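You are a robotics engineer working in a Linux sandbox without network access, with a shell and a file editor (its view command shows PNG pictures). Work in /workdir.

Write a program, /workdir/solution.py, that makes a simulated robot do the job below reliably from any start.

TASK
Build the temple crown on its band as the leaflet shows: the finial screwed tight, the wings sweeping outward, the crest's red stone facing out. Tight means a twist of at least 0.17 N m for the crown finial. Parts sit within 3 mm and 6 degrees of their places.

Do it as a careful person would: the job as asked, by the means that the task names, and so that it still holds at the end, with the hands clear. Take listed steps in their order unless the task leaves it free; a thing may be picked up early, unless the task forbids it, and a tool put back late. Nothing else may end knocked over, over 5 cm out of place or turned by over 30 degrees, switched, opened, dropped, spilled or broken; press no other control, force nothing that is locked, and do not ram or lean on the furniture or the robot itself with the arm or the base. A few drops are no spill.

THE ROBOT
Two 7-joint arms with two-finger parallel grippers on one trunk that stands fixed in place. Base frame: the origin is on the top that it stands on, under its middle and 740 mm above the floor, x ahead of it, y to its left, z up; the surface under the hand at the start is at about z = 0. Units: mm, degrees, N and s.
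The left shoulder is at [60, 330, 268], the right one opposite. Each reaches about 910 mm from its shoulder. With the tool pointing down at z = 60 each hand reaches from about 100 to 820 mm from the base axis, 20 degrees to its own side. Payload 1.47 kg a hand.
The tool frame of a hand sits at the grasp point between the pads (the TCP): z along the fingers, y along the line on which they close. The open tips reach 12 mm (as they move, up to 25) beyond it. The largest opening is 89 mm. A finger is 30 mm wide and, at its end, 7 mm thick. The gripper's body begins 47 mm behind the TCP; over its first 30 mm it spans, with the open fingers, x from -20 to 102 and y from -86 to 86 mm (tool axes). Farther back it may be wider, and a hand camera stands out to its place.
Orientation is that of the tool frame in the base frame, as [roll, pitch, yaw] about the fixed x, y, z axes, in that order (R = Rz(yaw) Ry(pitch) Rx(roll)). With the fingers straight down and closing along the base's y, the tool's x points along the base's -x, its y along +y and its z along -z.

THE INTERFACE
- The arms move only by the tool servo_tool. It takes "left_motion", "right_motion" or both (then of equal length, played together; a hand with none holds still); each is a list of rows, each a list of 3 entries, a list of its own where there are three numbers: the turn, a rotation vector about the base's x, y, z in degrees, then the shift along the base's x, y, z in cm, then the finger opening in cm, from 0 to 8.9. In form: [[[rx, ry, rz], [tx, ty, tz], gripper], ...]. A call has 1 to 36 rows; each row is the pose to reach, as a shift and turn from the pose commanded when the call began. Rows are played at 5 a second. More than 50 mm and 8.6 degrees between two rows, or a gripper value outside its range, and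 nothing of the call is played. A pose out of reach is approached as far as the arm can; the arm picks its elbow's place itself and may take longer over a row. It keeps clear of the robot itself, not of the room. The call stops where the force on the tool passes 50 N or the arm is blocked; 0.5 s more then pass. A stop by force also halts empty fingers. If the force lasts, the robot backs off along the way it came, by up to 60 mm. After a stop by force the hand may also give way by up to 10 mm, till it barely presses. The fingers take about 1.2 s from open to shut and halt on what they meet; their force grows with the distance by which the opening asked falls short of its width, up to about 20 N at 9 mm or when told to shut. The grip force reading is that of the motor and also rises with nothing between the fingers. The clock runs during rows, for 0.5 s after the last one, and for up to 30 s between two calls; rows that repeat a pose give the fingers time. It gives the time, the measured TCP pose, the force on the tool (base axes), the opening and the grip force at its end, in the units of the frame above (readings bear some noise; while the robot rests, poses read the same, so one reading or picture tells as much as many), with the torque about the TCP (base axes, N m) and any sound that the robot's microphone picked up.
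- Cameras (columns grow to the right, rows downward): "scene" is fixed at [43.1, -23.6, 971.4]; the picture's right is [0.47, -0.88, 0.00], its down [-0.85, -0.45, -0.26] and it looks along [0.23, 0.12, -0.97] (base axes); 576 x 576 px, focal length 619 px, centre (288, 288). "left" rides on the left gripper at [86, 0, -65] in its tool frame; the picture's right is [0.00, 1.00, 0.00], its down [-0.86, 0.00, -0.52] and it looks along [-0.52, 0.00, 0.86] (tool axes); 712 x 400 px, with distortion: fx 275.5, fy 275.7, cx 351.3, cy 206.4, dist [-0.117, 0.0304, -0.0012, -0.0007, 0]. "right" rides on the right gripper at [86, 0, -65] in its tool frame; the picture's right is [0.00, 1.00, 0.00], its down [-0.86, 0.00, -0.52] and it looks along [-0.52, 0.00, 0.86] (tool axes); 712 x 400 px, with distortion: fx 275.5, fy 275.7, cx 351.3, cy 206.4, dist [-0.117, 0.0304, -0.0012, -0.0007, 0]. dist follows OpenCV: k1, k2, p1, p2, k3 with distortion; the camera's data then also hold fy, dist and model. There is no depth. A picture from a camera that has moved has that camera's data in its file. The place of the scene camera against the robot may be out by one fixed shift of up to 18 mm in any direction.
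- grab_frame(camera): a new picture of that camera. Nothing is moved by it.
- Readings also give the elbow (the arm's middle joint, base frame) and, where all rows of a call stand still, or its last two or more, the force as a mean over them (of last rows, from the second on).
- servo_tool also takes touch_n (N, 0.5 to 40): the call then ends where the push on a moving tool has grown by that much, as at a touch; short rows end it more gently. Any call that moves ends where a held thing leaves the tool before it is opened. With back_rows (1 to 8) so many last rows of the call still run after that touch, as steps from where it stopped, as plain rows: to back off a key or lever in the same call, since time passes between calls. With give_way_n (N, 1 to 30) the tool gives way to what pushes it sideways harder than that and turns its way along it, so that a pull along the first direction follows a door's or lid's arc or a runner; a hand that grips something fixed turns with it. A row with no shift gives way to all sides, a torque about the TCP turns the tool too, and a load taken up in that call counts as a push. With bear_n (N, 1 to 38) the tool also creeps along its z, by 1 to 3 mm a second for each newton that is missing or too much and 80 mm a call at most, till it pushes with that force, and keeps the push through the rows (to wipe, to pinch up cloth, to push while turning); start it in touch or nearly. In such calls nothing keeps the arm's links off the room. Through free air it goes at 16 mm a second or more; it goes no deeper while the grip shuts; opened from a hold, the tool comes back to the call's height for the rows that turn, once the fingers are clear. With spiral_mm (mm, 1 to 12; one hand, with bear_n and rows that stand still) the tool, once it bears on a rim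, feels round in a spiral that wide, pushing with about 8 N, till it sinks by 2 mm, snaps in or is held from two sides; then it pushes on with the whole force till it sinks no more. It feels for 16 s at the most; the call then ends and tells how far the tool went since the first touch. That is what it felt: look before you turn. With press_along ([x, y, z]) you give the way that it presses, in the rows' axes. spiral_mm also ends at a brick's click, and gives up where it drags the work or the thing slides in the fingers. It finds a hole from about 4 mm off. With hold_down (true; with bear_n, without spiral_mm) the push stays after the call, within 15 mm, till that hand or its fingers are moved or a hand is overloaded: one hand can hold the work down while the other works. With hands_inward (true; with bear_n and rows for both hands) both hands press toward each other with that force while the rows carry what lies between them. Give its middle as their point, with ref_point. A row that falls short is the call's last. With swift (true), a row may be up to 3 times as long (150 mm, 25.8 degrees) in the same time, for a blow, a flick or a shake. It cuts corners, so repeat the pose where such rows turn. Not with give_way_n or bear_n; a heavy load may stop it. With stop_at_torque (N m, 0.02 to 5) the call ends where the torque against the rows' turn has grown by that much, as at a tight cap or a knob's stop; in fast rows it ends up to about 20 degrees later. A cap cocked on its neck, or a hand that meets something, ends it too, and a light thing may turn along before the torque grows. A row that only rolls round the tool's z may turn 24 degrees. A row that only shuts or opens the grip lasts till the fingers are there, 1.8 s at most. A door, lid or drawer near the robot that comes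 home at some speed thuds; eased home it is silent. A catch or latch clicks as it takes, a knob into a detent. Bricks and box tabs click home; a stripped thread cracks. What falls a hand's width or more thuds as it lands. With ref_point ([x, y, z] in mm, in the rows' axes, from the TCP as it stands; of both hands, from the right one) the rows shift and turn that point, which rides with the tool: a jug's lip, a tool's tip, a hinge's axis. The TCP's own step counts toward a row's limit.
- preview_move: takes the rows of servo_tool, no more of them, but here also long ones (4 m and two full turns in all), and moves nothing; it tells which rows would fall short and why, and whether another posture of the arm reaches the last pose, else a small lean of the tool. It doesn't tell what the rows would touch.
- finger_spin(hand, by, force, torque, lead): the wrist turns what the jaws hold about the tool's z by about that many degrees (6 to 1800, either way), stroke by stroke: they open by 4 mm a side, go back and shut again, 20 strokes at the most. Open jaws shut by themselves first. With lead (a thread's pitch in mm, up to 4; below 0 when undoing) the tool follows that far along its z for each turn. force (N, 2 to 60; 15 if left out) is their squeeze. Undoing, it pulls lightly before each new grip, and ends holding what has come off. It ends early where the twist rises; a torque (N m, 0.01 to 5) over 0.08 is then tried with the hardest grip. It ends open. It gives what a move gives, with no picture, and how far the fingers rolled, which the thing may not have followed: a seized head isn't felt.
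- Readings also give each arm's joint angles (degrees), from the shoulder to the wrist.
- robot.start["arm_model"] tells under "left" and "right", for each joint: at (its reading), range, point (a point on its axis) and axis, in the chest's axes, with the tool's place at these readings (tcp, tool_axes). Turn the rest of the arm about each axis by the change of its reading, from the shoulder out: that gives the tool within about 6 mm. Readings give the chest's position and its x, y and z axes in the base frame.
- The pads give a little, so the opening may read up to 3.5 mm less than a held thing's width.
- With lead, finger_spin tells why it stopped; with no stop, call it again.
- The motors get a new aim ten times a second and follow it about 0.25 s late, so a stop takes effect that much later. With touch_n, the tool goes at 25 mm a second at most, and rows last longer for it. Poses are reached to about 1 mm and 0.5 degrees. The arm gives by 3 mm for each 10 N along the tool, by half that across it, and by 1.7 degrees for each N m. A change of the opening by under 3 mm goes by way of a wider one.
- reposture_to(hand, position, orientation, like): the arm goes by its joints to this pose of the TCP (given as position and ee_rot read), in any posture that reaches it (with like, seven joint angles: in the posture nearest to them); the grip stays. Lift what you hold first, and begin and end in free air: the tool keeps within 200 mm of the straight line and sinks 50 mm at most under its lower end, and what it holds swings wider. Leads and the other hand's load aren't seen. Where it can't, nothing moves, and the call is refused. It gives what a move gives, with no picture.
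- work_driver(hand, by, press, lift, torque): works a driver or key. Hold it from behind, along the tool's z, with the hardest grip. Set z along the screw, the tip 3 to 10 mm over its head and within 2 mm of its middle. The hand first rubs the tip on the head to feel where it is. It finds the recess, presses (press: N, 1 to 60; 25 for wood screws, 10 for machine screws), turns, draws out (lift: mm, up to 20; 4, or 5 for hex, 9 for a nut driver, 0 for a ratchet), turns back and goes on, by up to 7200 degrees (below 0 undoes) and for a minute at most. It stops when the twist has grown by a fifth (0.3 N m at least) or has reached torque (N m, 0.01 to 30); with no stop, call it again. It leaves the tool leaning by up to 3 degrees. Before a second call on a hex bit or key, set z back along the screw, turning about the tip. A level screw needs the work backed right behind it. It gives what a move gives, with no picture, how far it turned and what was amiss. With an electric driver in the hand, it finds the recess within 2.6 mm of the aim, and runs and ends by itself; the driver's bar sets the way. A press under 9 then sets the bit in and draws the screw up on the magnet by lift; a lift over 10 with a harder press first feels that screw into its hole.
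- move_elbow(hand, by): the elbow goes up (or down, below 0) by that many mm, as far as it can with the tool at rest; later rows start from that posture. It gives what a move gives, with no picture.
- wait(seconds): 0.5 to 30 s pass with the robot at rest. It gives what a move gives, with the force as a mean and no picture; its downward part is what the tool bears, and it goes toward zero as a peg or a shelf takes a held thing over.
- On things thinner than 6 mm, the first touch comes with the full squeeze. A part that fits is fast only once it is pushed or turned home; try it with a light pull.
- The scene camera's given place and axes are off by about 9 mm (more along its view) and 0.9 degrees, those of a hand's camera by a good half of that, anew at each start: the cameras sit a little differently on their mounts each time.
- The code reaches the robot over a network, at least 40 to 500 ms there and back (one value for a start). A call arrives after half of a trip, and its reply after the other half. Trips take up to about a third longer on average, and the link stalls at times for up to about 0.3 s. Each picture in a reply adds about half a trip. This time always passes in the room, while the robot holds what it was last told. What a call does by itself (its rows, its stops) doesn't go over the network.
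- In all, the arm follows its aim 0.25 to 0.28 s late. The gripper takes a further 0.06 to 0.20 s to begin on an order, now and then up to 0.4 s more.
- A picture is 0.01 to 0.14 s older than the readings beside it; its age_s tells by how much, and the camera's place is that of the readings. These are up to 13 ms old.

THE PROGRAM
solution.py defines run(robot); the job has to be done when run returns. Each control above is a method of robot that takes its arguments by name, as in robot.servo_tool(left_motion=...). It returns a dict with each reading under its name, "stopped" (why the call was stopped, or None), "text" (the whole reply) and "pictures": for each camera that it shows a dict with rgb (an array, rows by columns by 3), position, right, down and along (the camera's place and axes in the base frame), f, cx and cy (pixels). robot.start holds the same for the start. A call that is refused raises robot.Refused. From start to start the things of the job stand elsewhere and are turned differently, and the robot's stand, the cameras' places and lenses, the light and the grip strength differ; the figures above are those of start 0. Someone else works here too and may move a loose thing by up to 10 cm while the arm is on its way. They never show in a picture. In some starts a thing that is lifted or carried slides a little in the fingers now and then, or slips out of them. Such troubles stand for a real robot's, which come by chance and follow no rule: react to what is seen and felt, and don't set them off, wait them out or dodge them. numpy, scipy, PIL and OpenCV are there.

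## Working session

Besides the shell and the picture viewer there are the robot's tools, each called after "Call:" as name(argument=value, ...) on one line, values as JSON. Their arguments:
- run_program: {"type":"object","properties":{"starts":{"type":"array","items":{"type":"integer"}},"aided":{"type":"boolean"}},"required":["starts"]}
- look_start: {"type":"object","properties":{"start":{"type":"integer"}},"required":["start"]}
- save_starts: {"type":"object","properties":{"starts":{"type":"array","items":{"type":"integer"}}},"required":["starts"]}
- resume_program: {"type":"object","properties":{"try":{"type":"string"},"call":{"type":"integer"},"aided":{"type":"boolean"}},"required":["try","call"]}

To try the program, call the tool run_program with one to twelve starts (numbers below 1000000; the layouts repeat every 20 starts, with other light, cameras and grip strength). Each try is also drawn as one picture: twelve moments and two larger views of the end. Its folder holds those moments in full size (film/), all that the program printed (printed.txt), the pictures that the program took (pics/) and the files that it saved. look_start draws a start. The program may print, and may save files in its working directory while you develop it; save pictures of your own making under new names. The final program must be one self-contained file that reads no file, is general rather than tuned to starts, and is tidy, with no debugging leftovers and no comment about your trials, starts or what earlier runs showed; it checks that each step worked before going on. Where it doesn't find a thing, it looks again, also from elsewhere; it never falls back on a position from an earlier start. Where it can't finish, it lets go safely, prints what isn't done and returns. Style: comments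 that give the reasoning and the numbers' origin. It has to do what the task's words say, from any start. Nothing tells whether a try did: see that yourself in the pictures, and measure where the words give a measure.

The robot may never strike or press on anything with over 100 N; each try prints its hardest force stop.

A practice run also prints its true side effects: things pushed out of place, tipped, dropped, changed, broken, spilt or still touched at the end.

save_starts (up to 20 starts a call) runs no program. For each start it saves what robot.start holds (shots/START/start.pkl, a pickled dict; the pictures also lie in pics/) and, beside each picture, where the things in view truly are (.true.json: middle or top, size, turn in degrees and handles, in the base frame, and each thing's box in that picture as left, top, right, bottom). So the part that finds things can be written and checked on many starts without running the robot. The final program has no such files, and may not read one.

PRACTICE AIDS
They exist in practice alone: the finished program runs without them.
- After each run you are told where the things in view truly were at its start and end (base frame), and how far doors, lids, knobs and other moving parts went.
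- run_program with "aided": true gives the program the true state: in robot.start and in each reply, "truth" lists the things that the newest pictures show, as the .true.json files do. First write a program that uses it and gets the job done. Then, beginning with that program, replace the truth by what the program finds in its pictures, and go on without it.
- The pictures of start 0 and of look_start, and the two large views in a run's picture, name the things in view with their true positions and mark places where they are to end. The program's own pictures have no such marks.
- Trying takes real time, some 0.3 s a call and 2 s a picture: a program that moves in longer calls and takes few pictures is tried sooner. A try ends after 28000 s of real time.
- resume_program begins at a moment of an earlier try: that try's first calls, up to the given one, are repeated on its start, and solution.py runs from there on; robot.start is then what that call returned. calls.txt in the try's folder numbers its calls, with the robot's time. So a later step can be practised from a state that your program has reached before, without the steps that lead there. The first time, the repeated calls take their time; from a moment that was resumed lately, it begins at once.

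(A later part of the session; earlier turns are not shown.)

Call:
run_program(starts=[106,107,108,109])

```text
start 106: the program ran to its end; ended at 1112 s after 652 calls; force stops 0; side effects: none; picture: runs/047_start106/film.png
truly, at the start (base frame, mm): bedded crown band middle [311.0, -62.0, 85.0], turned -68.0 degrees; large crown tier middle [131.0, -102.0, 21.0], turned 8.0 degrees; medium crown tier middle [134.0, 59.0, 14.0], turned -57.0 degrees; small crown tier middle [315.0, 126.0, 24.0], turned 134.0 degrees; round crown fan middle [355.0, -250.0, 60.0], turned -90.0 degrees; leaf crest middle [195.0, -250.0, 48.0], turned -90.0 degrees; crown wing middle [275.0, -205.0, 46.0], turned -90.0 degrees; crown wing middle [275.0, -305.0, 46.0], turned -90.0 degrees; crown finial middle [235.0, 220.0, 33.0], turned -94.0 degrees; crown leaflet middle [601.0, -104.0, 133.0], turned -90.0 degrees; red work board middle [320.0, -50.0, 13.0], turned -90.0 degrees; blue work t-shirt middle [299.0, 391.0, 50.0]; yellow polishing cloth middle [541.0, 341.0, 20.0]; washing basket middle [385.0, 394.0, 30.0], turned -90.0 degrees; folded blue t-shirt middle [346.0, -536.0, 29.0], turned -89.0 degrees; folded blue t-shirt middle [359.0, -534.0, 9.0], turned -91.0 degrees
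truly, at the end (base frame, mm): bedded crown band middle [311.0, -62.0, 85.0], turned -68.0 degrees; large crown tier middle [312.0, -62.0, 81.0], turned -46.0 degrees; medium crown tier middle [311.0, -62.0, 110.0], turned 79.0 degrees; small crown tier middle [311.0, -62.0, 135.0], turned -109.0 degrees; round crown fan middle [348.0, -46.0, 94.0], turned -68.0 degrees; leaf crest middle [274.0, -77.0, 82.0], turned -67.0 degrees; crown wing middle [292.0, -13.0, 80.0], turned 112.0 degrees; crown wing middle [331.0, -110.0, 80.0], turned -68.0 degrees; crown finial middle [311.0, -62.0, 168.0], turned -123.0 degrees; folded blue t-shirt middle [346.0, -536.0, 29.0], turned -89.0 degrees; folded blue t-shirt middle [359.0, -534.0, 9.0], turned -91.0 degrees
The crown is built.

start 107: the program ran to its end; ended at 1335 s after 719 calls; force stops 0; side effects: none; picture: runs/047_start107/film.png
truly, at the start (base frame, mm): bedded crown band middle [260.0, -50.0, 85.0], turned -90.0 degrees; large crown tier middle [445.0, -58.0, 28.0], turned 45.0 degrees; medium crown tier middle [137.0, 101.0, 14.0], turned 62.0 degrees; small crown tier middle [352.0, 63.0, 24.0], turned 156.0 degrees; round crown fan middle [355.0, -250.0, 60.0], turned -90.0 degrees; leaf crest middle [195.0, -250.0, 48.0], turned -90.0 degrees; crown wing middle [275.0, -205.0, 46.0], turned -90.0 degrees; crown wing middle [275.0, -305.0, 46.0], turned -90.0 degrees; crown finial middle [163.0, 236.0, 33.0], turned -48.0 degrees; crown leaflet middle [604.0, 3.0, 133.0], turned -89.0 degrees; red work board middle [320.0, -50.0, 13.0], turned -90.0 degrees; folded blue t-shirt middle [346.0, -536.0, 29.0], turned -89.0 degrees; folded blue t-shirt middle [359.0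, -534.0, 9.0], turned -91.0 degrees; blue work t-shirt middle [299.0, 391.0, 50.0]; yellow polishing cloth middle [541.0, 341.0, 20.0]; washing basket middle [385.0, 394.0, 30.0], turned -90.0 degrees
truly, at the end (base frame, mm): bedded crown band middle [260.0, -50.0, 85.0], turned -90.0 degrees; large crown tier middle [261.0, -50.0, 81.0], turned 10.0 degrees; medium crown tier middle [260.0, -51.0, 110.0], turned 171.0 degrees; small crown tier middle [261.0, -50.0, 135.0], turned 153.0 degrees; round crown fan middle [300.0, -50.0, 94.0], turned -90.0 degrees; leaf crest middle [220.0, -49.0, 82.0], turned -90.0 degrees; crown wing middle [260.0, -102.0, 80.0], turned -90.0 degrees; crown wing middle [260.0, 2.0, 80.0], turned 90.0 degrees; crown finial middle [260.0, -50.0, 168.0], turned -56.0 degrees; stamped ingot middle [355.0, 870.0, 8.0], turned -80.0 degrees; wooden cloth tray middle [355.0, 595.0, 10.0], turned 0.0 degrees; folded blue t-shirt middle [346.0, -536.0, 29.0], turned -89.0 degrees; folded blue t-shirt middle [359.0, -534.0, 9.0], turned -91.0 degrees; round gilt casket middle [435.0, 940.0, 10.0], turned -90.0 degrees; red gift box inner wall middle [375.0, 1032.0, 2.0], turned to -0.0 degrees (shut 90.0, open 0.0); red gift box wall top middle [375.0, 1059.0, 2.0], turned to -0.0 degrees (shut 90.0, open 0.0)
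truly, parts that move: red gift box inner wall turns from 90 (shut) to 0 (open) degrees: -0 at the start, -0 to -0 on the way, -0 at the end; red gift box left front ear turns from 90 (shut) to 0 (open) degrees: -0 at the start, -0 to -0 on the way, -0 at the end; red gift box wall top turns from 90 (shut) to 0 (open) degrees: -0 at the start, -0 to -0 on the way, -0 at the end
Trouble: the small tier is no longer where it was
The crown is built.

start 108: the program ran to its end; ended at 6283 s after 2760 calls; force stops 0; side effects: none; picture: runs/047_start108/film.png
truly, at the start (base frame, mm): bedded crown band middle [190.0, 10.0, 85.0], turned 34.0 degrees; large crown tier middle [399.0, 5.0, 28.0], turned -59.0 degrees; medium crown tier middle [213.0, 165.0, 26.0], turned -36.0 degrees; small crown tier middle [310.0, -131.0, 24.0], turned -170.0 degrees; round crown fan middle [355.0, -200.0, 60.0], turned -90.0 degrees; leaf crest middle [195.0, -200.0, 48.0], turned -90.0 degrees; crown wing middle [275.0, -155.0, 46.0], turned -90.0 degrees; crown wing middle [275.0, -255.0, 46.0], turned -90.0 degrees; crown finial middle [438.0, 168.0, 33.0], turned -87.0 degrees; red work board middle [320.0, 0.0, 13.0], turned -90.0 degrees; crown leaflet middle [594.0, 17.0, 133.0], turned -90.0 degrees; blue work t-shirt middle [299.0, 441.0, 50.0]
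truly, at the end (base frame, mm): bedded crown band middle [190.0, 10.0, 85.0], turned 34.0 degrees; large crown tier middle [189.0, 10.0, 81.0], turned -1.0 degrees; medium crown tier middle [190.0, 10.0, 110.0], turned 21.0 degrees; small crown tier middle [189.0, 10.0, 135.0], turned 33.0 degrees; round crown fan middle [167.0, 43.0, 94.0], turned 34.0 degrees; leaf crest middle [212.0, -23.0, 82.0], turned 34.0 degrees; crown wing middle [146.0, -19.0, 80.0], turned -146.0 degrees; crown wing middle [233.0, 40.0, 80.0], turned 34.0 degrees; crown finial middle [190.0, 10.0, 168.0], turned 114.0 degrees; folded blue t-shirt middle [346.0, -486.0, 29.0], turned -89.0 degrees; folded blue t-shirt middle [359.0, -484.0, 9.0], turned -91.0 degrees
truly, parts that move: red gift box inner wall turns from 90 (shut) to 0 (open) degrees: -0 at the start, -0 to -0 on the way, -0 at the end
Trouble: the right arm was stopped on its way: stopped (right hand): the held thing left the tool; the commanded pose is now the measured one
Trouble: the wing is not to be seen
Trouble: the right arm was stopped on its way: stopped in row 2 (right hand): the held thing left the tool; the commanded pose is now the measured one
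Trouble: the wing did not come to rest at its place
Trouble: the wing did not come to rest at its place
Trouble: there is no room for the hand as it holds the wing
Trouble: the wing is not to be seen
Trouble: the wing is not to be seen
Trouble: the wing is not to be seen
Trouble: the wing is not to be seen
Trouble: the wing is not to be seen
Trouble: the wing is not to be seen
Trouble: the wing is not to be seen
Trouble: the wing had to be put down for a new grip
The crown is built.

start 109: the program ran to its end; ended at 1310 s after 712 calls; force stops 0; side effects: none; picture: runs/047_start109/film.png
truly, at the start (base frame, mm): bedded crown band middle [272.0, 46.0, 85.0], turned -5.0 degrees; large crown tier middle [426.0, -91.0, 28.0], turned 133.0 degrees; medium crown tier middle [123.0, 46.0, 14.0], turned -59.0 degrees; small crown tier middle [392.0, 119.0, 24.0], turned 94.0 degrees; round crown fan middle [355.0, -200.0, 60.0], turned -90.0 degrees; leaf crest middle [195.0, -200.0, 48.0], turned -90.0 degrees; crown wing middle [275.0, -155.0, 46.0], turned -90.0 degrees; crown wing middle [275.0, -255.0, 46.0], turned -90.0 degrees; crown finial middle [266.0, 245.0, 33.0], turned -132.0 degrees; crown leaflet middle [603.0, 37.0, 133.0], turned -91.0 degrees; yellow polishing cloth middle [541.0, 391.0, 20.0]; red work board middle [320.0, 0.0, 13.0], turned -90.0 degrees; blue work t-shirt middle [299.0, 441.0, 50.0]; washing basket middle [385.0, 444.0, 30.0], turned -90.0 degrees; pink polishing cloth middle [539.0, 495.0, 27.0]
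truly, at the end (base frame, mm): bedded crown band middle [272.0, 46.0, 85.0], turned -5.0 degrees; large crown tier middle [272.0, 47.0, 81.0], turned 21.0 degrees; medium crown tier middle [272.0, 46.0, 110.0], turned 107.0 degrees; small crown tier middle [273.0, 46.0, 135.0], turned -152.0 degrees; round crown fan middle [275.0, 86.0, 94.0], turned -6.0 degrees; leaf crest middle [269.0, 7.0, 82.0], turned -5.0 degrees; crown wing middle [324.0, 42.0, 80.0], turned -5.0 degrees; crown wing middle [220.0, 51.0, 80.0], turned 175.0 degrees; crown finial middle [272.0, 46.0, 168.0], turned -80.0 degrees; wooden cloth tray middle [355.0, 645.0, 10.0], turned 0.0 degrees; folded blue t-shirt middle [346.0, -486.0, 29.0], turned -89.0 degrees; blue work t-shirt middle [299.0, 441.0, 50.0]; round gilt casket middle [435.0, 990.0, 10.0], turned -90.0 degrees; folded blue t-shirt middle [359.0, -484.0, 9.0], turned -91.0 degrees; red gift box inner wall middle [375.0, 1082.0, 2.0], turned to -0.0 degrees (shut 90.0, open 0.0)
truly, parts that move: red gift box inner wall turns from 90 (shut) to 0 (open) degrees: -0 at the start, -0 to -0 on the way, -0 at the end
The crown is built.
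```

```bash
cd /workdir && cat runs/047_start108/printed.txt | head -40; wc -l runs/047_start108/calls.txt; ls runs/047_start108/pics | wc -l
```

```text
Trouble: the right arm was stopped on its way: stopped (right hand): the held thing left the tool; the commanded pose is now the measured one
Trouble: the wing is not to be seen
Trouble: the right arm was stopped on its way: stopped in row 2 (right hand): the held thing left the tool; the commanded pose is now the measured one
Trouble: the wing did not come to rest at its place
Trouble: the wing did not come to rest at its place
Trouble: there is no room for the hand as it holds the wing
Trouble: the wing is not to be seen
Trouble: the wing is not to be seen
Trouble: the wing is not to be seen
Trouble: the wing is not to be seen
Trouble: the wing is not to be seen
Trouble: the wing is not to be seen
Trouble: the wing is not to be seen
Trouble: the wing had to be put down for a new grip
The crown is built.
2760 runs/047_start108/calls.txt
898
```

View /workdir/runs/047_start108/film.png

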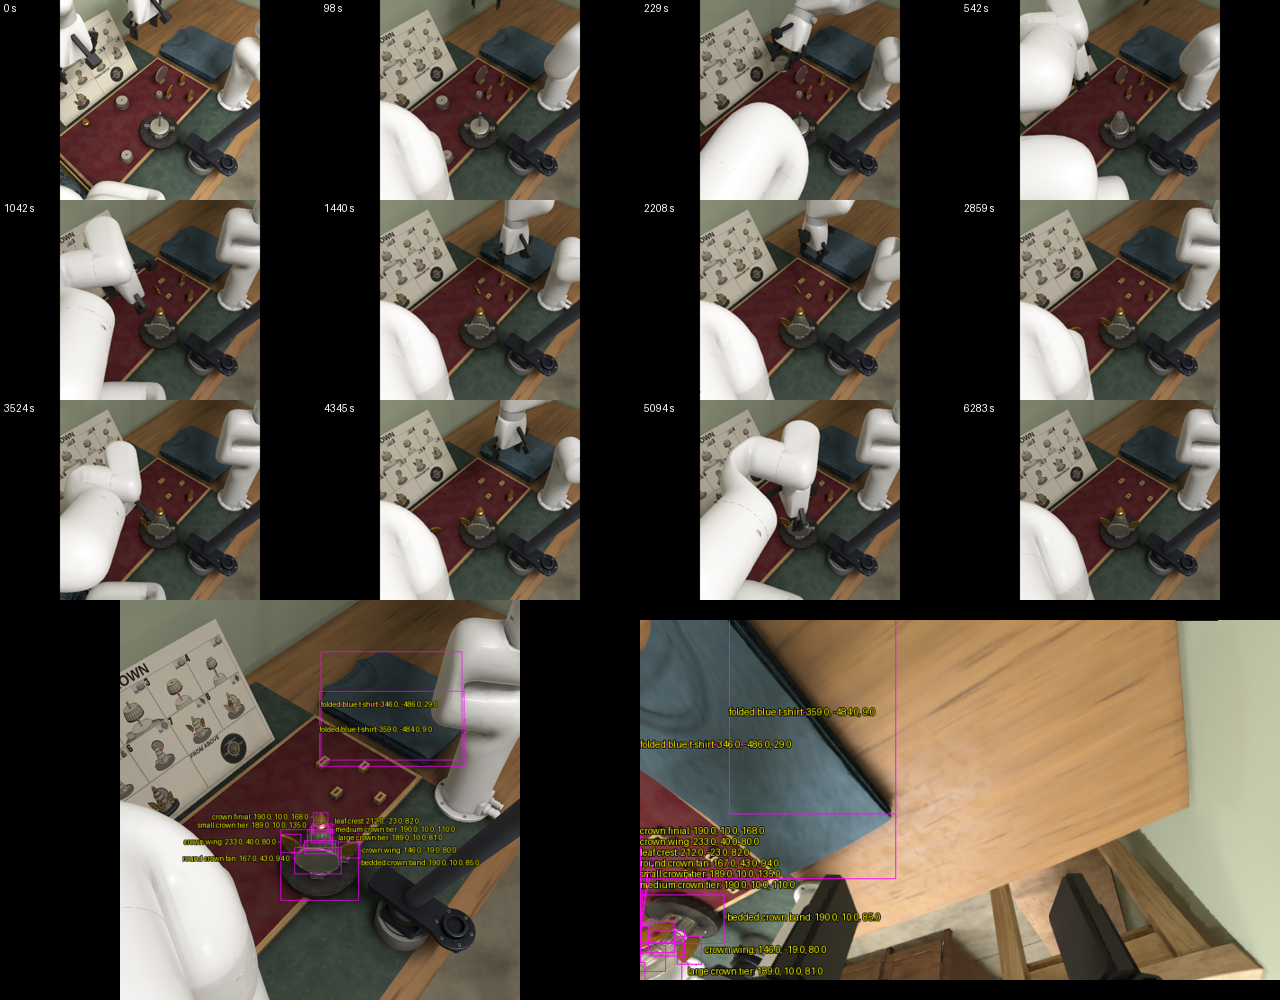

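```bash
cd /workdir && for s in 106 107 108 109; do d=runs/047_start$s; echo $s $(ls $d/pics/*.png | wc -l) pics; ls -l --time-style=full-iso $d/pics | sed -n '2p;$p' | awk '{print $7,$9}'; ls -l --time-style=full-iso $d/film.png | awk '{print $7,$9}'; done; nproc; uptime; ps aux --sort=-%cpu | head -5 | cut -c1-200
```

```text
106 85 pics
00:00:00.000000000 000_left.json
00:00:00.000000000 700_right.png
00:00:00.000000000 runs/047_start106/film.png
107 97 pics
00:00:00.000000000 000_left.json
00:00:00.000000000 773_right.png
00:00:00.000000000 runs/047_start107/film.png
108 449 pics
00:00:00.000000000 000_left.json
00:00:00.000000000 997_left.png
00:00:00.000000000 runs/047_start108/film.png
109 89 pics
00:00:00.000000000 000_left.json
00:00:00.000000000 765_left.png
00:00:00.000000000 runs/047_start109/film.png
2
 16:43:51 up  4:23,  0 users,  load average: 0.05, 0.03, 0.09
USER       PID %CPU %MEM    VSZ   RSS TTY      STAT START   TIME COMMAND
root         1  0.4  0.3  65900 13440 ?        S<Ll 12:20   1:05 /process_api --firecracker-init --addr 0.0.0.0:2024 --max-ws-buffer-size 32768 --block-local-connections --log-vsock-port 5002 --contro
root      2874  0.0  0.0      0     0 ?        I    16:43   0:00 [kdamond.0]
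root      2729  0.0  0.0      0     0 ?        I    14:27   0:00 [kworker/0:2-events]
```

```bash
cd /workdir && head -5 runs/047_start108/calls.txt | cut -c1-250; grep -n -i 'left the tool' runs/047_start108/calls.txt | cut -c1-250; wc -l dev/src/*; cat dev/src/80*
```

```text
1 2.4 s reposture_to
2 5.4 s reposture_to
3 7.2 s servo_tool
4 9.5 s reposture_to
5 12.5 s reposture_to
   163 dev/src/10_geometry.py
   106 dev/src/20_kinematics.py
   277 dev/src/30_arm.py
   265 dev/src/40_edges.py
   191 dev/src/50_shapes.py
    81 dev/src/60_search.py
   331 dev/src/70_table.py
   432 dev/src/80_job.py
  1846 total


# --------------------------------------------------------------------------- the job

TRIES = 24  # for each step; a plate that has fallen flat needs up to three just to get it upright and seated
FINGER_ROOM = 6  # a part is laid down even if the fingers touch while it is still this high
TIGHT = 0.25  # N m: the 0.17 asked for, and a margin for the wrist sensor's noise of about 0.05

Plan = collections.namedtuple("Plan", "score arm thing spin grips grip")


def persist(action, tries):
    """Calls the action with the number of the try until it meets no trouble. False if it always does."""
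    for number in range(tries):
        try:
            action(number)
            return True
        except Trouble as trouble:
            print(f"Trouble: {trouble}")
    return False


def backed(tool, distance):
    """The tool's pose after it has slid upward in the plane of its pads."""
    return shifted(unit(Z - tool[:3, 1] * tool[2, 1]) * distance) @ tool


class Builder:
    """Carries the parts to their seats."""

    def __init__(self, robot):
        self.arms = left, right = Arm(robot, "left"), Arm(robot, "right")
        left.partner, right.partner = right, left
        self.table = Table((right, left))

    def options(self, arm, thing, grips, goals):
        """A plan for each of the grips with which the arm can pick the thing up and bring it to one of the goals."""
        spins, solids, floors = thing.shape.spins, self.table.solids(without=thing), self.table.floors()

        def merits(tools, usable, *openings):
            # The hand comes from above, so its fingers must be within 30 degrees of level with each other,
            # and the more level the better.
            usable = usable & (np.abs(tools[..., 2, 1]) < 0.5)
            result = np.full(usable.shape, -np.inf)
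            result[usable] = arm.merit(tools[usable], hand_points(*openings), solids, floors)
            return result - 8 * np.abs(tools[..., 2, 1])

        picks, places = thing.pose @ spins[None] @ grips.poses[:, None], goals[None] @ grips.poses[:, None]
        downward = places[..., 2, 2] < -0.2  # over the band the hand may lie flatter than over the table
        at_pick = merits(picks, (picks[..., 2, 2] < -0.4) & downward.any(axis=1)[:, None], grips.approach, grips.width)
        at_goal = merits(places, downward & np.isfinite(at_pick.max(axis=1))[:, None], grips.width)
        scores = at_pick.max(axis=1) + at_goal.max(axis=1) - grips.costs
        return [Plan(scores[k], arm, thing, spins[np.argmax(at_pick[k])], grips, grips.poses[k])
                for k in np.flatnonzero(np.isfinite(scores))]

    def plan(self, things, goals):
        """The best way to get one of the things to one of the goals with one grip; None if there is none."""
        part = things[0].shape
        for choice in (part.grips, part.pinches) * bool(len(goals)):
            plans = [plan for arm, thing, grips in itertools.product(self.arms, things, choice)
                     for plan in self.options(arm, thing, grips, goals)]
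            if plans:
                return max(plans, key=lambda plan: plan.score)
        return None

    def any_grip(self, thing):
        """A plan to pick the thing up, wherever it may go from there; None if it is too hemmed in."""
        return self.plan([thing], thing.pose @ thing.shape.spins)

    def choose(self, tools, merits):
        """The best arm and tool pose, given the poses' merits for each arm."""
        if not np.isfinite(np.max(merits)):
            raise Trouble("there is no room for either hand")
        which, best = np.unravel_index(np.argmax(merits), np.shape(merits))
        return self.arms[which], tools[best]

    def pick(self, plan):
        """Looks at the thing once more from just above it, grips it, and lifts it a little."""
        _, arm, thing, spin, grips, grip = plan
        part, table = thing.shape, self.table
        tool = thing.pose @ spin @ grip
        lift = moved(thing.pose, part.points)[:, 2].max() + 8 - moved(tool, hand_points(grips.width))[:, 2].min()
        arm.travel(raised(backed(tool, 12), lift), table.surroundings())
        # It may have been moved since it was last seen.
        seen = Thing(part, thing.pose, (2, 2, 0.1, 0.3, 0.3, 2))
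        fit([seen], [arm.look()], (4, 3, 2, 1.5), others=table.things(without=thing))
        if seen.support < FAINT:
            raise Trouble(f"the {part.name} is no longer where it was")
        tool = seen.pose @ spin @ grip
        arm.set_opening(grips.approach)
        arm.settle(raised(backed(tool, 12), lift))
        arm.play(straight(arm.pose, backed(tool, 12), 10) + [backed(tool, 6)], touch_n=6)
        if not arm.stopped:
            arm.settle(backed(tool, 4))
            arm.glide(tool, touch_n=6)
        if place(arm.pose)[2] > place(tool)[2] + 3:
            arm.missed.append(tool)
            raise Trouble(f"the hand met something on its way down to the {part.name}")
        arm.settle(tool, 0.4)
        arm.part, arm.grips, arm.held = part, grips, inverse(arm.pose) @ seen.pose @ spin
        arm.held[1, 3] = inverse(grip)[1, 3]  # the fingers centre it
        arm.set_opening(0)
        if not (arm.holds() and -4 < arm.width - grips.width < 3):  # the pads give by up to 3.5 mm
            self.release(arm)
            raise Trouble(f"the fingers did not close properly on the {part.name}")
        table.loose.remove(thing)
        table.vacated = [thing.middle]
        arm.glide(raised(arm.pose, 25), 6)
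        if arm.stopped or not arm.holds():
            raise Trouble(f"the {part.name} did not come up with the hand")

    def measure_hold(self, arm, views):
        """Finds the part between the fingers. It can only have slid and swivelled in the plane of the pads."""
        part, tool = arm.part, arm.pose
        pads = tool @ shifted(Z * (fingertip(arm.grips.width) - 8))
        slides = grid(24, 24, 2)[..., [0, 2, 1]] @ tool[:3, :3].T
        guesses = [(spread(nudged(tool @ arm.held, pads, np.r_[0, 0, 0, Y * swivel]), slides), views)
                   for swivel in range(-63, 64, 7)]
        play = 4 if arm.grips in part.pinches or arm.holds_edges() else 1  # these hold it in no set way
        slid = search(part, guesses, (3, 0.5 * play, 3, play, 5, play), tries=6, axes=pads)
        fit([slid], views, (3, 2, 1.5))
        # The pick gave its place more exactly than a search can, so it has slid only if that fits clearly better.
        seen = Thing(part, tool @ arm.held, np.array([0.4, 0.2, 0.4, 0.5, 1.5, 0.5]) * play, pads)
        fit([seen], views, (3, 2, 1.5))
        if seen.support < 0.85 * slid.support:
            seen = slid
        if seen.support < FAINT:
            raise Trouble(f"the {part.name} does not show clearly in the hand")
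        if part is FAN:
            follow_tab(seen, views)
        arm.held = inverse(tool) @ seen.pose

    def show(self, arm, goals, turn):
        """A hand's own camera cannot tell depth and sees some plates edge-on, so the other hand's camera looks too."""
        part, around, toward = arm.part, self.table.surroundings(), arm.partner.outward
        arm.partner.park(around)
        # The part is held as at a goal, but turned for the other hand to see past the fingers, or between them.
        goal = max(goals, key=lambda goal: -(goal @ inverse(arm.held))[2, 2] - abs((goal @ inverse(arm.held))[2, 1]))
        heading = 90 * (arm.grips.width == PLATE) - heading_of((goal @ inverse(arm.held))[:3, 1])
        posture = turned(Z * heading) @ shifted(-place(goal)) @ goal @ shifted(-Z * 20)
        ways = np.array(list(itertools.product((60, 0, 120), (0, 180), (0, 25, -25))))
        # Both arms are at ease half-way out over the table, a little to the side of the one that holds the part.
        poses = np.array([shifted([330, -y * toward, 250]) @ turned(Z * (side + skew)) @ posture
                          for y, side, skew in ways])
        tools = poses @ inverse(arm.held)
        merits = (arm.merit(tools, hand_points(arm.width), around) + 4 * tools[:, 1, 2] * toward
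                  - np.abs(ways[:, 2]) / 25 - np.arange(len(ways)) / 20)
        views = []
        while not views and np.isfinite(merits.max()) and arm.holds():
            best = np.argmax(merits)
            merits[np.all(ways[:, :2] == ways[best, :2], axis=1)] = -np.inf
            arm.travel(tools[best], around)
            target, heading = moved(poses[best], Z * 20)[0], 90 * toward + ways[best, 2] + turn
            # A plate that is held by its edges swivels out of its own plane, which shows only from the side.
            views = [view for aside in ((-35, 35) if arm.holds_edges() else (0,))
                     for view in arm.partner.look_at(target, heading + aside, -45, 200, around)]
        if views and arm.grips.width > PLATE:
            views.append(arm.look())
        arm.partner.park(around)
        if not views or not arm.holds():
            raise Trouble(f"the {part.name} is not to be seen in the hand")
        self.measure_hold(arm, views)

    def bring(self, arm, goals, height, turn=0):
        """Brings the held part to a height above the goal that suits its real hold best. Returns that goal's number."""
        table = self.table
        self.show(arm, goals, turn)
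        tools = goals @ inverse(arm.held)
        # A light touch of the fingers does no harm, since the part goes down by feel.
        merits = arm.merit(tools, hand_points(arm.width), table.solids(), table.floors(), slack=2.5)
        best = np.argmax(merits - 8 * np.abs(tools[:, 2, 1]))
        if not np.isfinite(merits[best]):
            raise Trouble(f"there is no room for the hand as it holds the {arm.part.name}")
        arm.travel(raised(tools[best], height), table.surroundings())
        return best

    def insert(self, arm, goal, depth):
        """Lowers the part to its goal by touch. For the last `depth` mm it runs in a slot or on the rod."""
        part, tool = arm.part, goal @ inverse(arm.held)

        def height():
            return place(arm.pose)[2] - place(tool)[2]

        arm.glide(raised(tool, depth + 4), 10, touch_n=5)
        if arm.stopped:
            raise Trouble(f"the {part.name} met something above its place")
        arm.settle(raised(tool, depth + 3))
        arm.glide(raised(tool, max(depth - 8, -4)), 2, touch_n=4)
        if depth and height() > depth - 2.2 and arm.holds():  # it has landed on the rim
            arm.rows(still(0, 2), bear_n=8, spiral_mm=3, press_along=[0, 0, -1])
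            if height() > depth - 2.8:
                raise Trouble(f"the {part.name} did not go in")
        if depth > 8 and height() > 0.5 and arm.holds():
            arm.glide(raised(arm.pose, -height() - 4), 4, touch_n=7)
        # The hand was sent 4 mm too deep, so it has to have stopped short of that; but the finial may have caught
        # its thread, and must not be pulled up again. A tier that is let go just off its seat slides down by itself.
        if (height() < -3.3 and part is not FINIAL) or height() > (3 if part.flat else 10) or not arm.holds():
            raise Trouble(f"the {part.name} did not come to rest at its place")

    def release(self, arm):
        arm.part = None
        arm.set_opening(arm.grips.release)
        arm.glide(backed(arm.pose, 30), 10, touch_n=8)

    def seat(self, arm, seats):
        """Puts the held part on the band, in one of the equivalent seats."""
        table = self.table
        depth = (SOCKET_TOP if arm.part.flat else ROD_TOP) - seats[0, 2, 3]
        for turn in (0, 20, -20):  # as long as the part stays in the hand, it is measured anew from another side
            try:
                best = self.bring(arm, table.band.pose @ seats, depth + 25, turn)
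                if not table.refit_band([arm.look()], arm.load_solids()) and not turn:
                    table.find_band(table.overviews())
                    raise Trouble("the band did not show where it had been")
                self.insert(arm, table.band.pose @ seats[best], depth)
                return self.release(arm)
            except Trouble:
                if turn < 0 or not arm.holds():
                    raise

    def put_down(self, arm, rests):
        """Leaves the held part in one of the resting poses."""
        rest = rests[self.bring(arm, rests, 40)]
        if arm.part.in_holder(rest):
            self.insert(arm, rest, HOLDER.high[2])
        else:
            arm.glide(raised(arm.pose, -45 - FINGER_ROOM), 4, touch_n=4)
        self.release(arm)

    def tighten(self, finial):
        """Screws the finial down from straight above, with the fingers centred on the rod. Returns the arm."""
        table, grips = self.table, FINIAL.grips[0]
        tools = raised(table.band.pose, place(finial.pose)[2]) @ all_round(24, grips.poses[0])
        points, solids = hand_points(grips.approach), table.solids(without=finial)
        table.park()
        # The wrist needs room to roll both ways.
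        merits = [arm.merit(tools, points, solids) - np.abs(arm.chain.solve(tools)[0][:, 6]) / 30 for arm in self.arms]
        arm, tool = self.choose(tools, merits)
        arm.travel(raised(tool, 60), table.surroundings())
        if not table.refit_band([arm.look()], finial.solids()):
            raise Trouble("the band is no longer where it was")
        tool[:2, 3] = place(table.band.pose)[:2]
        arm.set_opening(grips.approach)
        arm.descend(tool, FINIAL.name)
        for _ in range(6):  # one call lasts for about a third of the thread
            arm.call("finger_spin", hand=arm.side, by=1800, force=15, torque=TIGHT, lead=THREAD_PITCH)
            if arm.stopped:
                break
        tight = "torque asked for" in str(arm.stopped)
        arm.set_opening(grips.approach)
        arm.glide(raised(arm.pose, 45), 10, touch_n=8)
        if not tight:
            raise Trouble("the finial did not come tight")
        return arm

    def check_seat(self, arm):
        """Looks at the part just put on the band, and lists it as loose there."""
        table = self.table
        part, seat = STEPS[len(table.mounted)]
        views = table.orbit(arm, place(table.band.pose) + Z * 70)
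        band_seen = table.refit_band(views, Thing(part, table.band.pose @ seat).solids())
        thing = table.find_at_seat(views, part, seat) if band_seen else None
        if thing is None:
            raise Trouble(f"the {part.name} is not to be seen on the band")
        table.loose = [other for other in table.loose if apart(other.pose, thing.pose)[0] > 15] + [thing]

    def straighten(self, fan, upright):
        """Takes the leaning fan by its edges and, without lifting it, sets it upright."""
        table, grips = self.table, FAN.grips[0]
        tools, solids = fan.pose @ grips.poses, table.surroundings() + table.crown(without=FAN_SEAT)
        table.park()
        merits = [arm.merit(tools, hand_points(grips.approach, grips.width), solids) - grips.costs for arm in self.arms]
        arm, tool = self.choose(tools, merits)
        arm.travel(raised(tool, 60), table.surroundings())
        arm.descend(tool, FAN.name)
        arm.set_opening(0)
        arm.settle(upright @ inverse(fan.pose) @ tool, 0.4)
        arm.set_opening(grips.approach)
        arm.glide(backed(arm.pose, 30), 10, touch_n=8)

    def check_fan(self, number):
        """The fan is top-heavy. If it tips over in its socket's play, its middle is 3.3 mm from its place."""
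        table, target = self.table, place(self.table.band.pose) + Z * 70
        views = table.orbit(table.nearest_arm(target), target, np.array([-110, 0, 110]) + 20 * number)
        fan = table.find_at_seat(views, FAN, FAN_SEAT) if table.refit_band(views) else None
        if fan is None:
            raise Trouble("the fan is not to be seen on the band")
        upright = table.band.pose @ FAN_SEAT
        if np.linalg.norm(fan.middle - moved(upright, FAN.middle)[0]) > 2:
            self.straighten(fan, upright)
            raise Trouble("the fan had to be set upright")

    def seated(self, part, seat, above=0):
        """The loose thing that is within 2.5 mm and 6 degrees of the seat, or up to so much higher; else None."""
        for thing in self.table.loose:
            offset = inverse(self.table.band.pose @ seat) @ thing.pose
            distance = np.linalg.norm(place(offset) - Z * np.clip(offset[2, 3], 0, above))
            angle = np.linalg.norm(turn_of(offset)) if part.flat else angle_between(offset[:3, 2], Z)
            if thing.shape is part and distance < 2.5 and angle < 6:
                return thing
        return None

    def step(self, part, seat):
        """One try at a step, from what the table was last seen to hold."""
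        table, thread = self.table, THREAD_LENGTH * (part is FINIAL)
        if not self.seated(part, seat, 1.2 * thread):
            things = [thing for thing in table.loose if thing.shape is part]
            if not things:
                raise Trouble(f"the {part.name} is not to be seen")
            table.park()
            seats = raised(seat, thread) @ (all_round(2) if part is FAN else part.spins)  # the fan has no front
            plan = self.plan(things, table.band.pose @ seats)
            if plan is None:
                self.detour(things, table.band.pose @ seats)
                raise Trouble(f"the {part.name} had to be put down for a new grip")
            self.pick(plan)
            self.seat(plan.arm, seats)
            self.check_seat(plan.arm)
        if thread and (finial := self.seated(part, seat, 1.2 * thread)):
            self.check_seat(self.tighten(finial))
        thing = self.seated(part, seat)
        if thing is None:
            raise Trouble(f"the {part.name} is not at its place")
        table.loose.remove(thing)
        table.mounted.append((part, seat))
        table.band.shape = band_shape(table.mounted)
        for arm in self.arms:
            arm.missed.clear()

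    def detour(self, things, goals):
        """No one grip takes the part from where it is to its seat, so it goes to a rest that brings it nearer."""
        part = things[0].shape
        for rests, room in zip(self.table.rests(part), (0, FINGER_ROOM)):
            rests = np.reshape([raised(rest, room) @ spin for rest in rests if self.plan([Thing(part, rest)], goals)
                                for spin in part.spins], (-1, 4, 4))
            if plan := self.plan(things, rests):
                self.pick(plan)
                return self.put_down(plan.arm, rests)
            goals = np.vstack([goals, rests])
        for arm in self.arms:
            arm.missed.clear()
        if part.in_holder(things[0].pose):
            raise Trouble(f"no hand can get the {part.name} to its place")
        if plan := self.any_grip(things[0]):
            self.pick(plan)
            return self.let_go(plan.arm)
        self.push(things[0])

    def plan_push(self, thing):
        """An arm, the pose of its shut fingers just behind the thing, and the way to push it, if possible to a grip."""
        table, part, points, hand = self.table, thing.shape, thing.edge_points(), hand_points(0)
        solids, floors, pushes = table.solids(), table.floors(), []
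        height = max(points[:, 2].min() + 0.7, thing.middle[2] - 12)  # low, so that it slides rather than tips
        for way in table.ways_out(thing):
            # The fingers' narrow side is upright; their backs overhang, and would wedge a plate.
            tools = np.array([turned(way * lean) @ pointing(heading_of(way * side), 0)
                              for side in (1, -1) for lean in (0, 15, -15, 30, -30, 45, -45)])
            behind = thing.middle + way * (((points - thing.middle) @ way).min() - PAD - 3)
            tools[:, :3, 3] = behind - tools[:, :3, 2] * fingertip(0)
            tools[:, 2, 3] = height - (tools[:, 2, :3] @ hand.T).min(axis=1)
            merits = [np.min([arm.merit(shifted(way * distance) @ tools, hand, solids, floors) - 4 * tools[:, 2, 2]
                              for distance in np.linspace(0, PUSH, 4)], axis=0) for arm in self.arms]
            if np.isfinite(np.max(merits)):
                pushes.append((*self.choose(tools, merits), way))
                after = table.rested(part, [shifted(-place(thing.pose)) @ thing.pose], thing.middle + way * PUSH)
                if self.any_grip(Thing(part, after[0][0])):
                    return pushes[-1]
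        if not pushes:
            raise Trouble(f"no hand can get at the {part.name}")
        return pushes[0]

    def push(self, thing):
        """Pushes a part that is too hemmed in for any grip into the open."""
        self.table.loose.remove(thing)
        arm, tool, way = self.plan_push(thing)
        arm.set_opening(0)
        arm.travel(raised(tool, 60), self.table.surroundings())
        arm.descend(tool, thing.shape.name)
        self.table.vacated = [thing.middle + way * PUSH]
        arm.glide(shifted(way * PUSH) @ tool, 5, touch_n=8)
        arm.glide(shifted(Z * 20 - way * 5) @ arm.pose, 10, touch_n=8)

    def let_go(self, arm):
        """Puts the held part down, standing if possible, and failing that by touch alone on a free spot."""
        part, table = arm.part, self.table
        for rests in table.rests(part):
            if arm.holds() and len(rests):
                persist(lambda _: self.put_down(arm, np.vstack([rest @ part.spins for rest in rests])), 1)
        if arm.holds():
            spot = min(table.free_spots(), key=lambda spot: np.linalg.norm(spot - arm.shoulder))
            tool = shifted(spot) @ pointing(heading_of(spot - arm.shoulder), 0)
            arm.travel(raised(tool, 120), table.surroundings())
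            arm.glide(tool, 5, touch_n=4)
            self.release(arm)

    def clear_hands(self):
        """Leaves both hands empty, open and away from the board."""
        for arm in self.arms:
            if arm.holds():
                self.let_go(arm)
            arm.part = None
        for arm in self.arms:
            arm.park(self.table.surroundings())
            arm.set_opening(FULL_OPENING)

    def mount(self, part, seat):
        """Tries the step until it is done. After any trouble, nothing is taken to be where it was."""

        def attempt(number):
            if number or not self.table.mounted:
                self.clear_hands()
                self.table.survey()
            self.step(part, seat)

        return persist(attempt, TRIES)


def run(robot):
    """Builds the crown, and prints what is left undone."""
    builder = Builder(robot)
    fan_upright = True
    for part, seat in STEPS:
        if not builder.mount(part, seat):
            break
        if part in (FAN, CREST):  # before going on, and once more at the end
            fan_upright = persist(builder.check_fan, 8)
    undone = [f"fitting the {part.name}" for part, _ in STEPS[len(builder.table.mounted):]]
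    if not fan_upright:
        undone.append("setting the fan upright")
    if not persist(lambda _: builder.clear_hands(), 3):
        undone.append("clearing the hands")
    print("Not done: " + ", ".join(undone) if undone else "The crown is built.")
```

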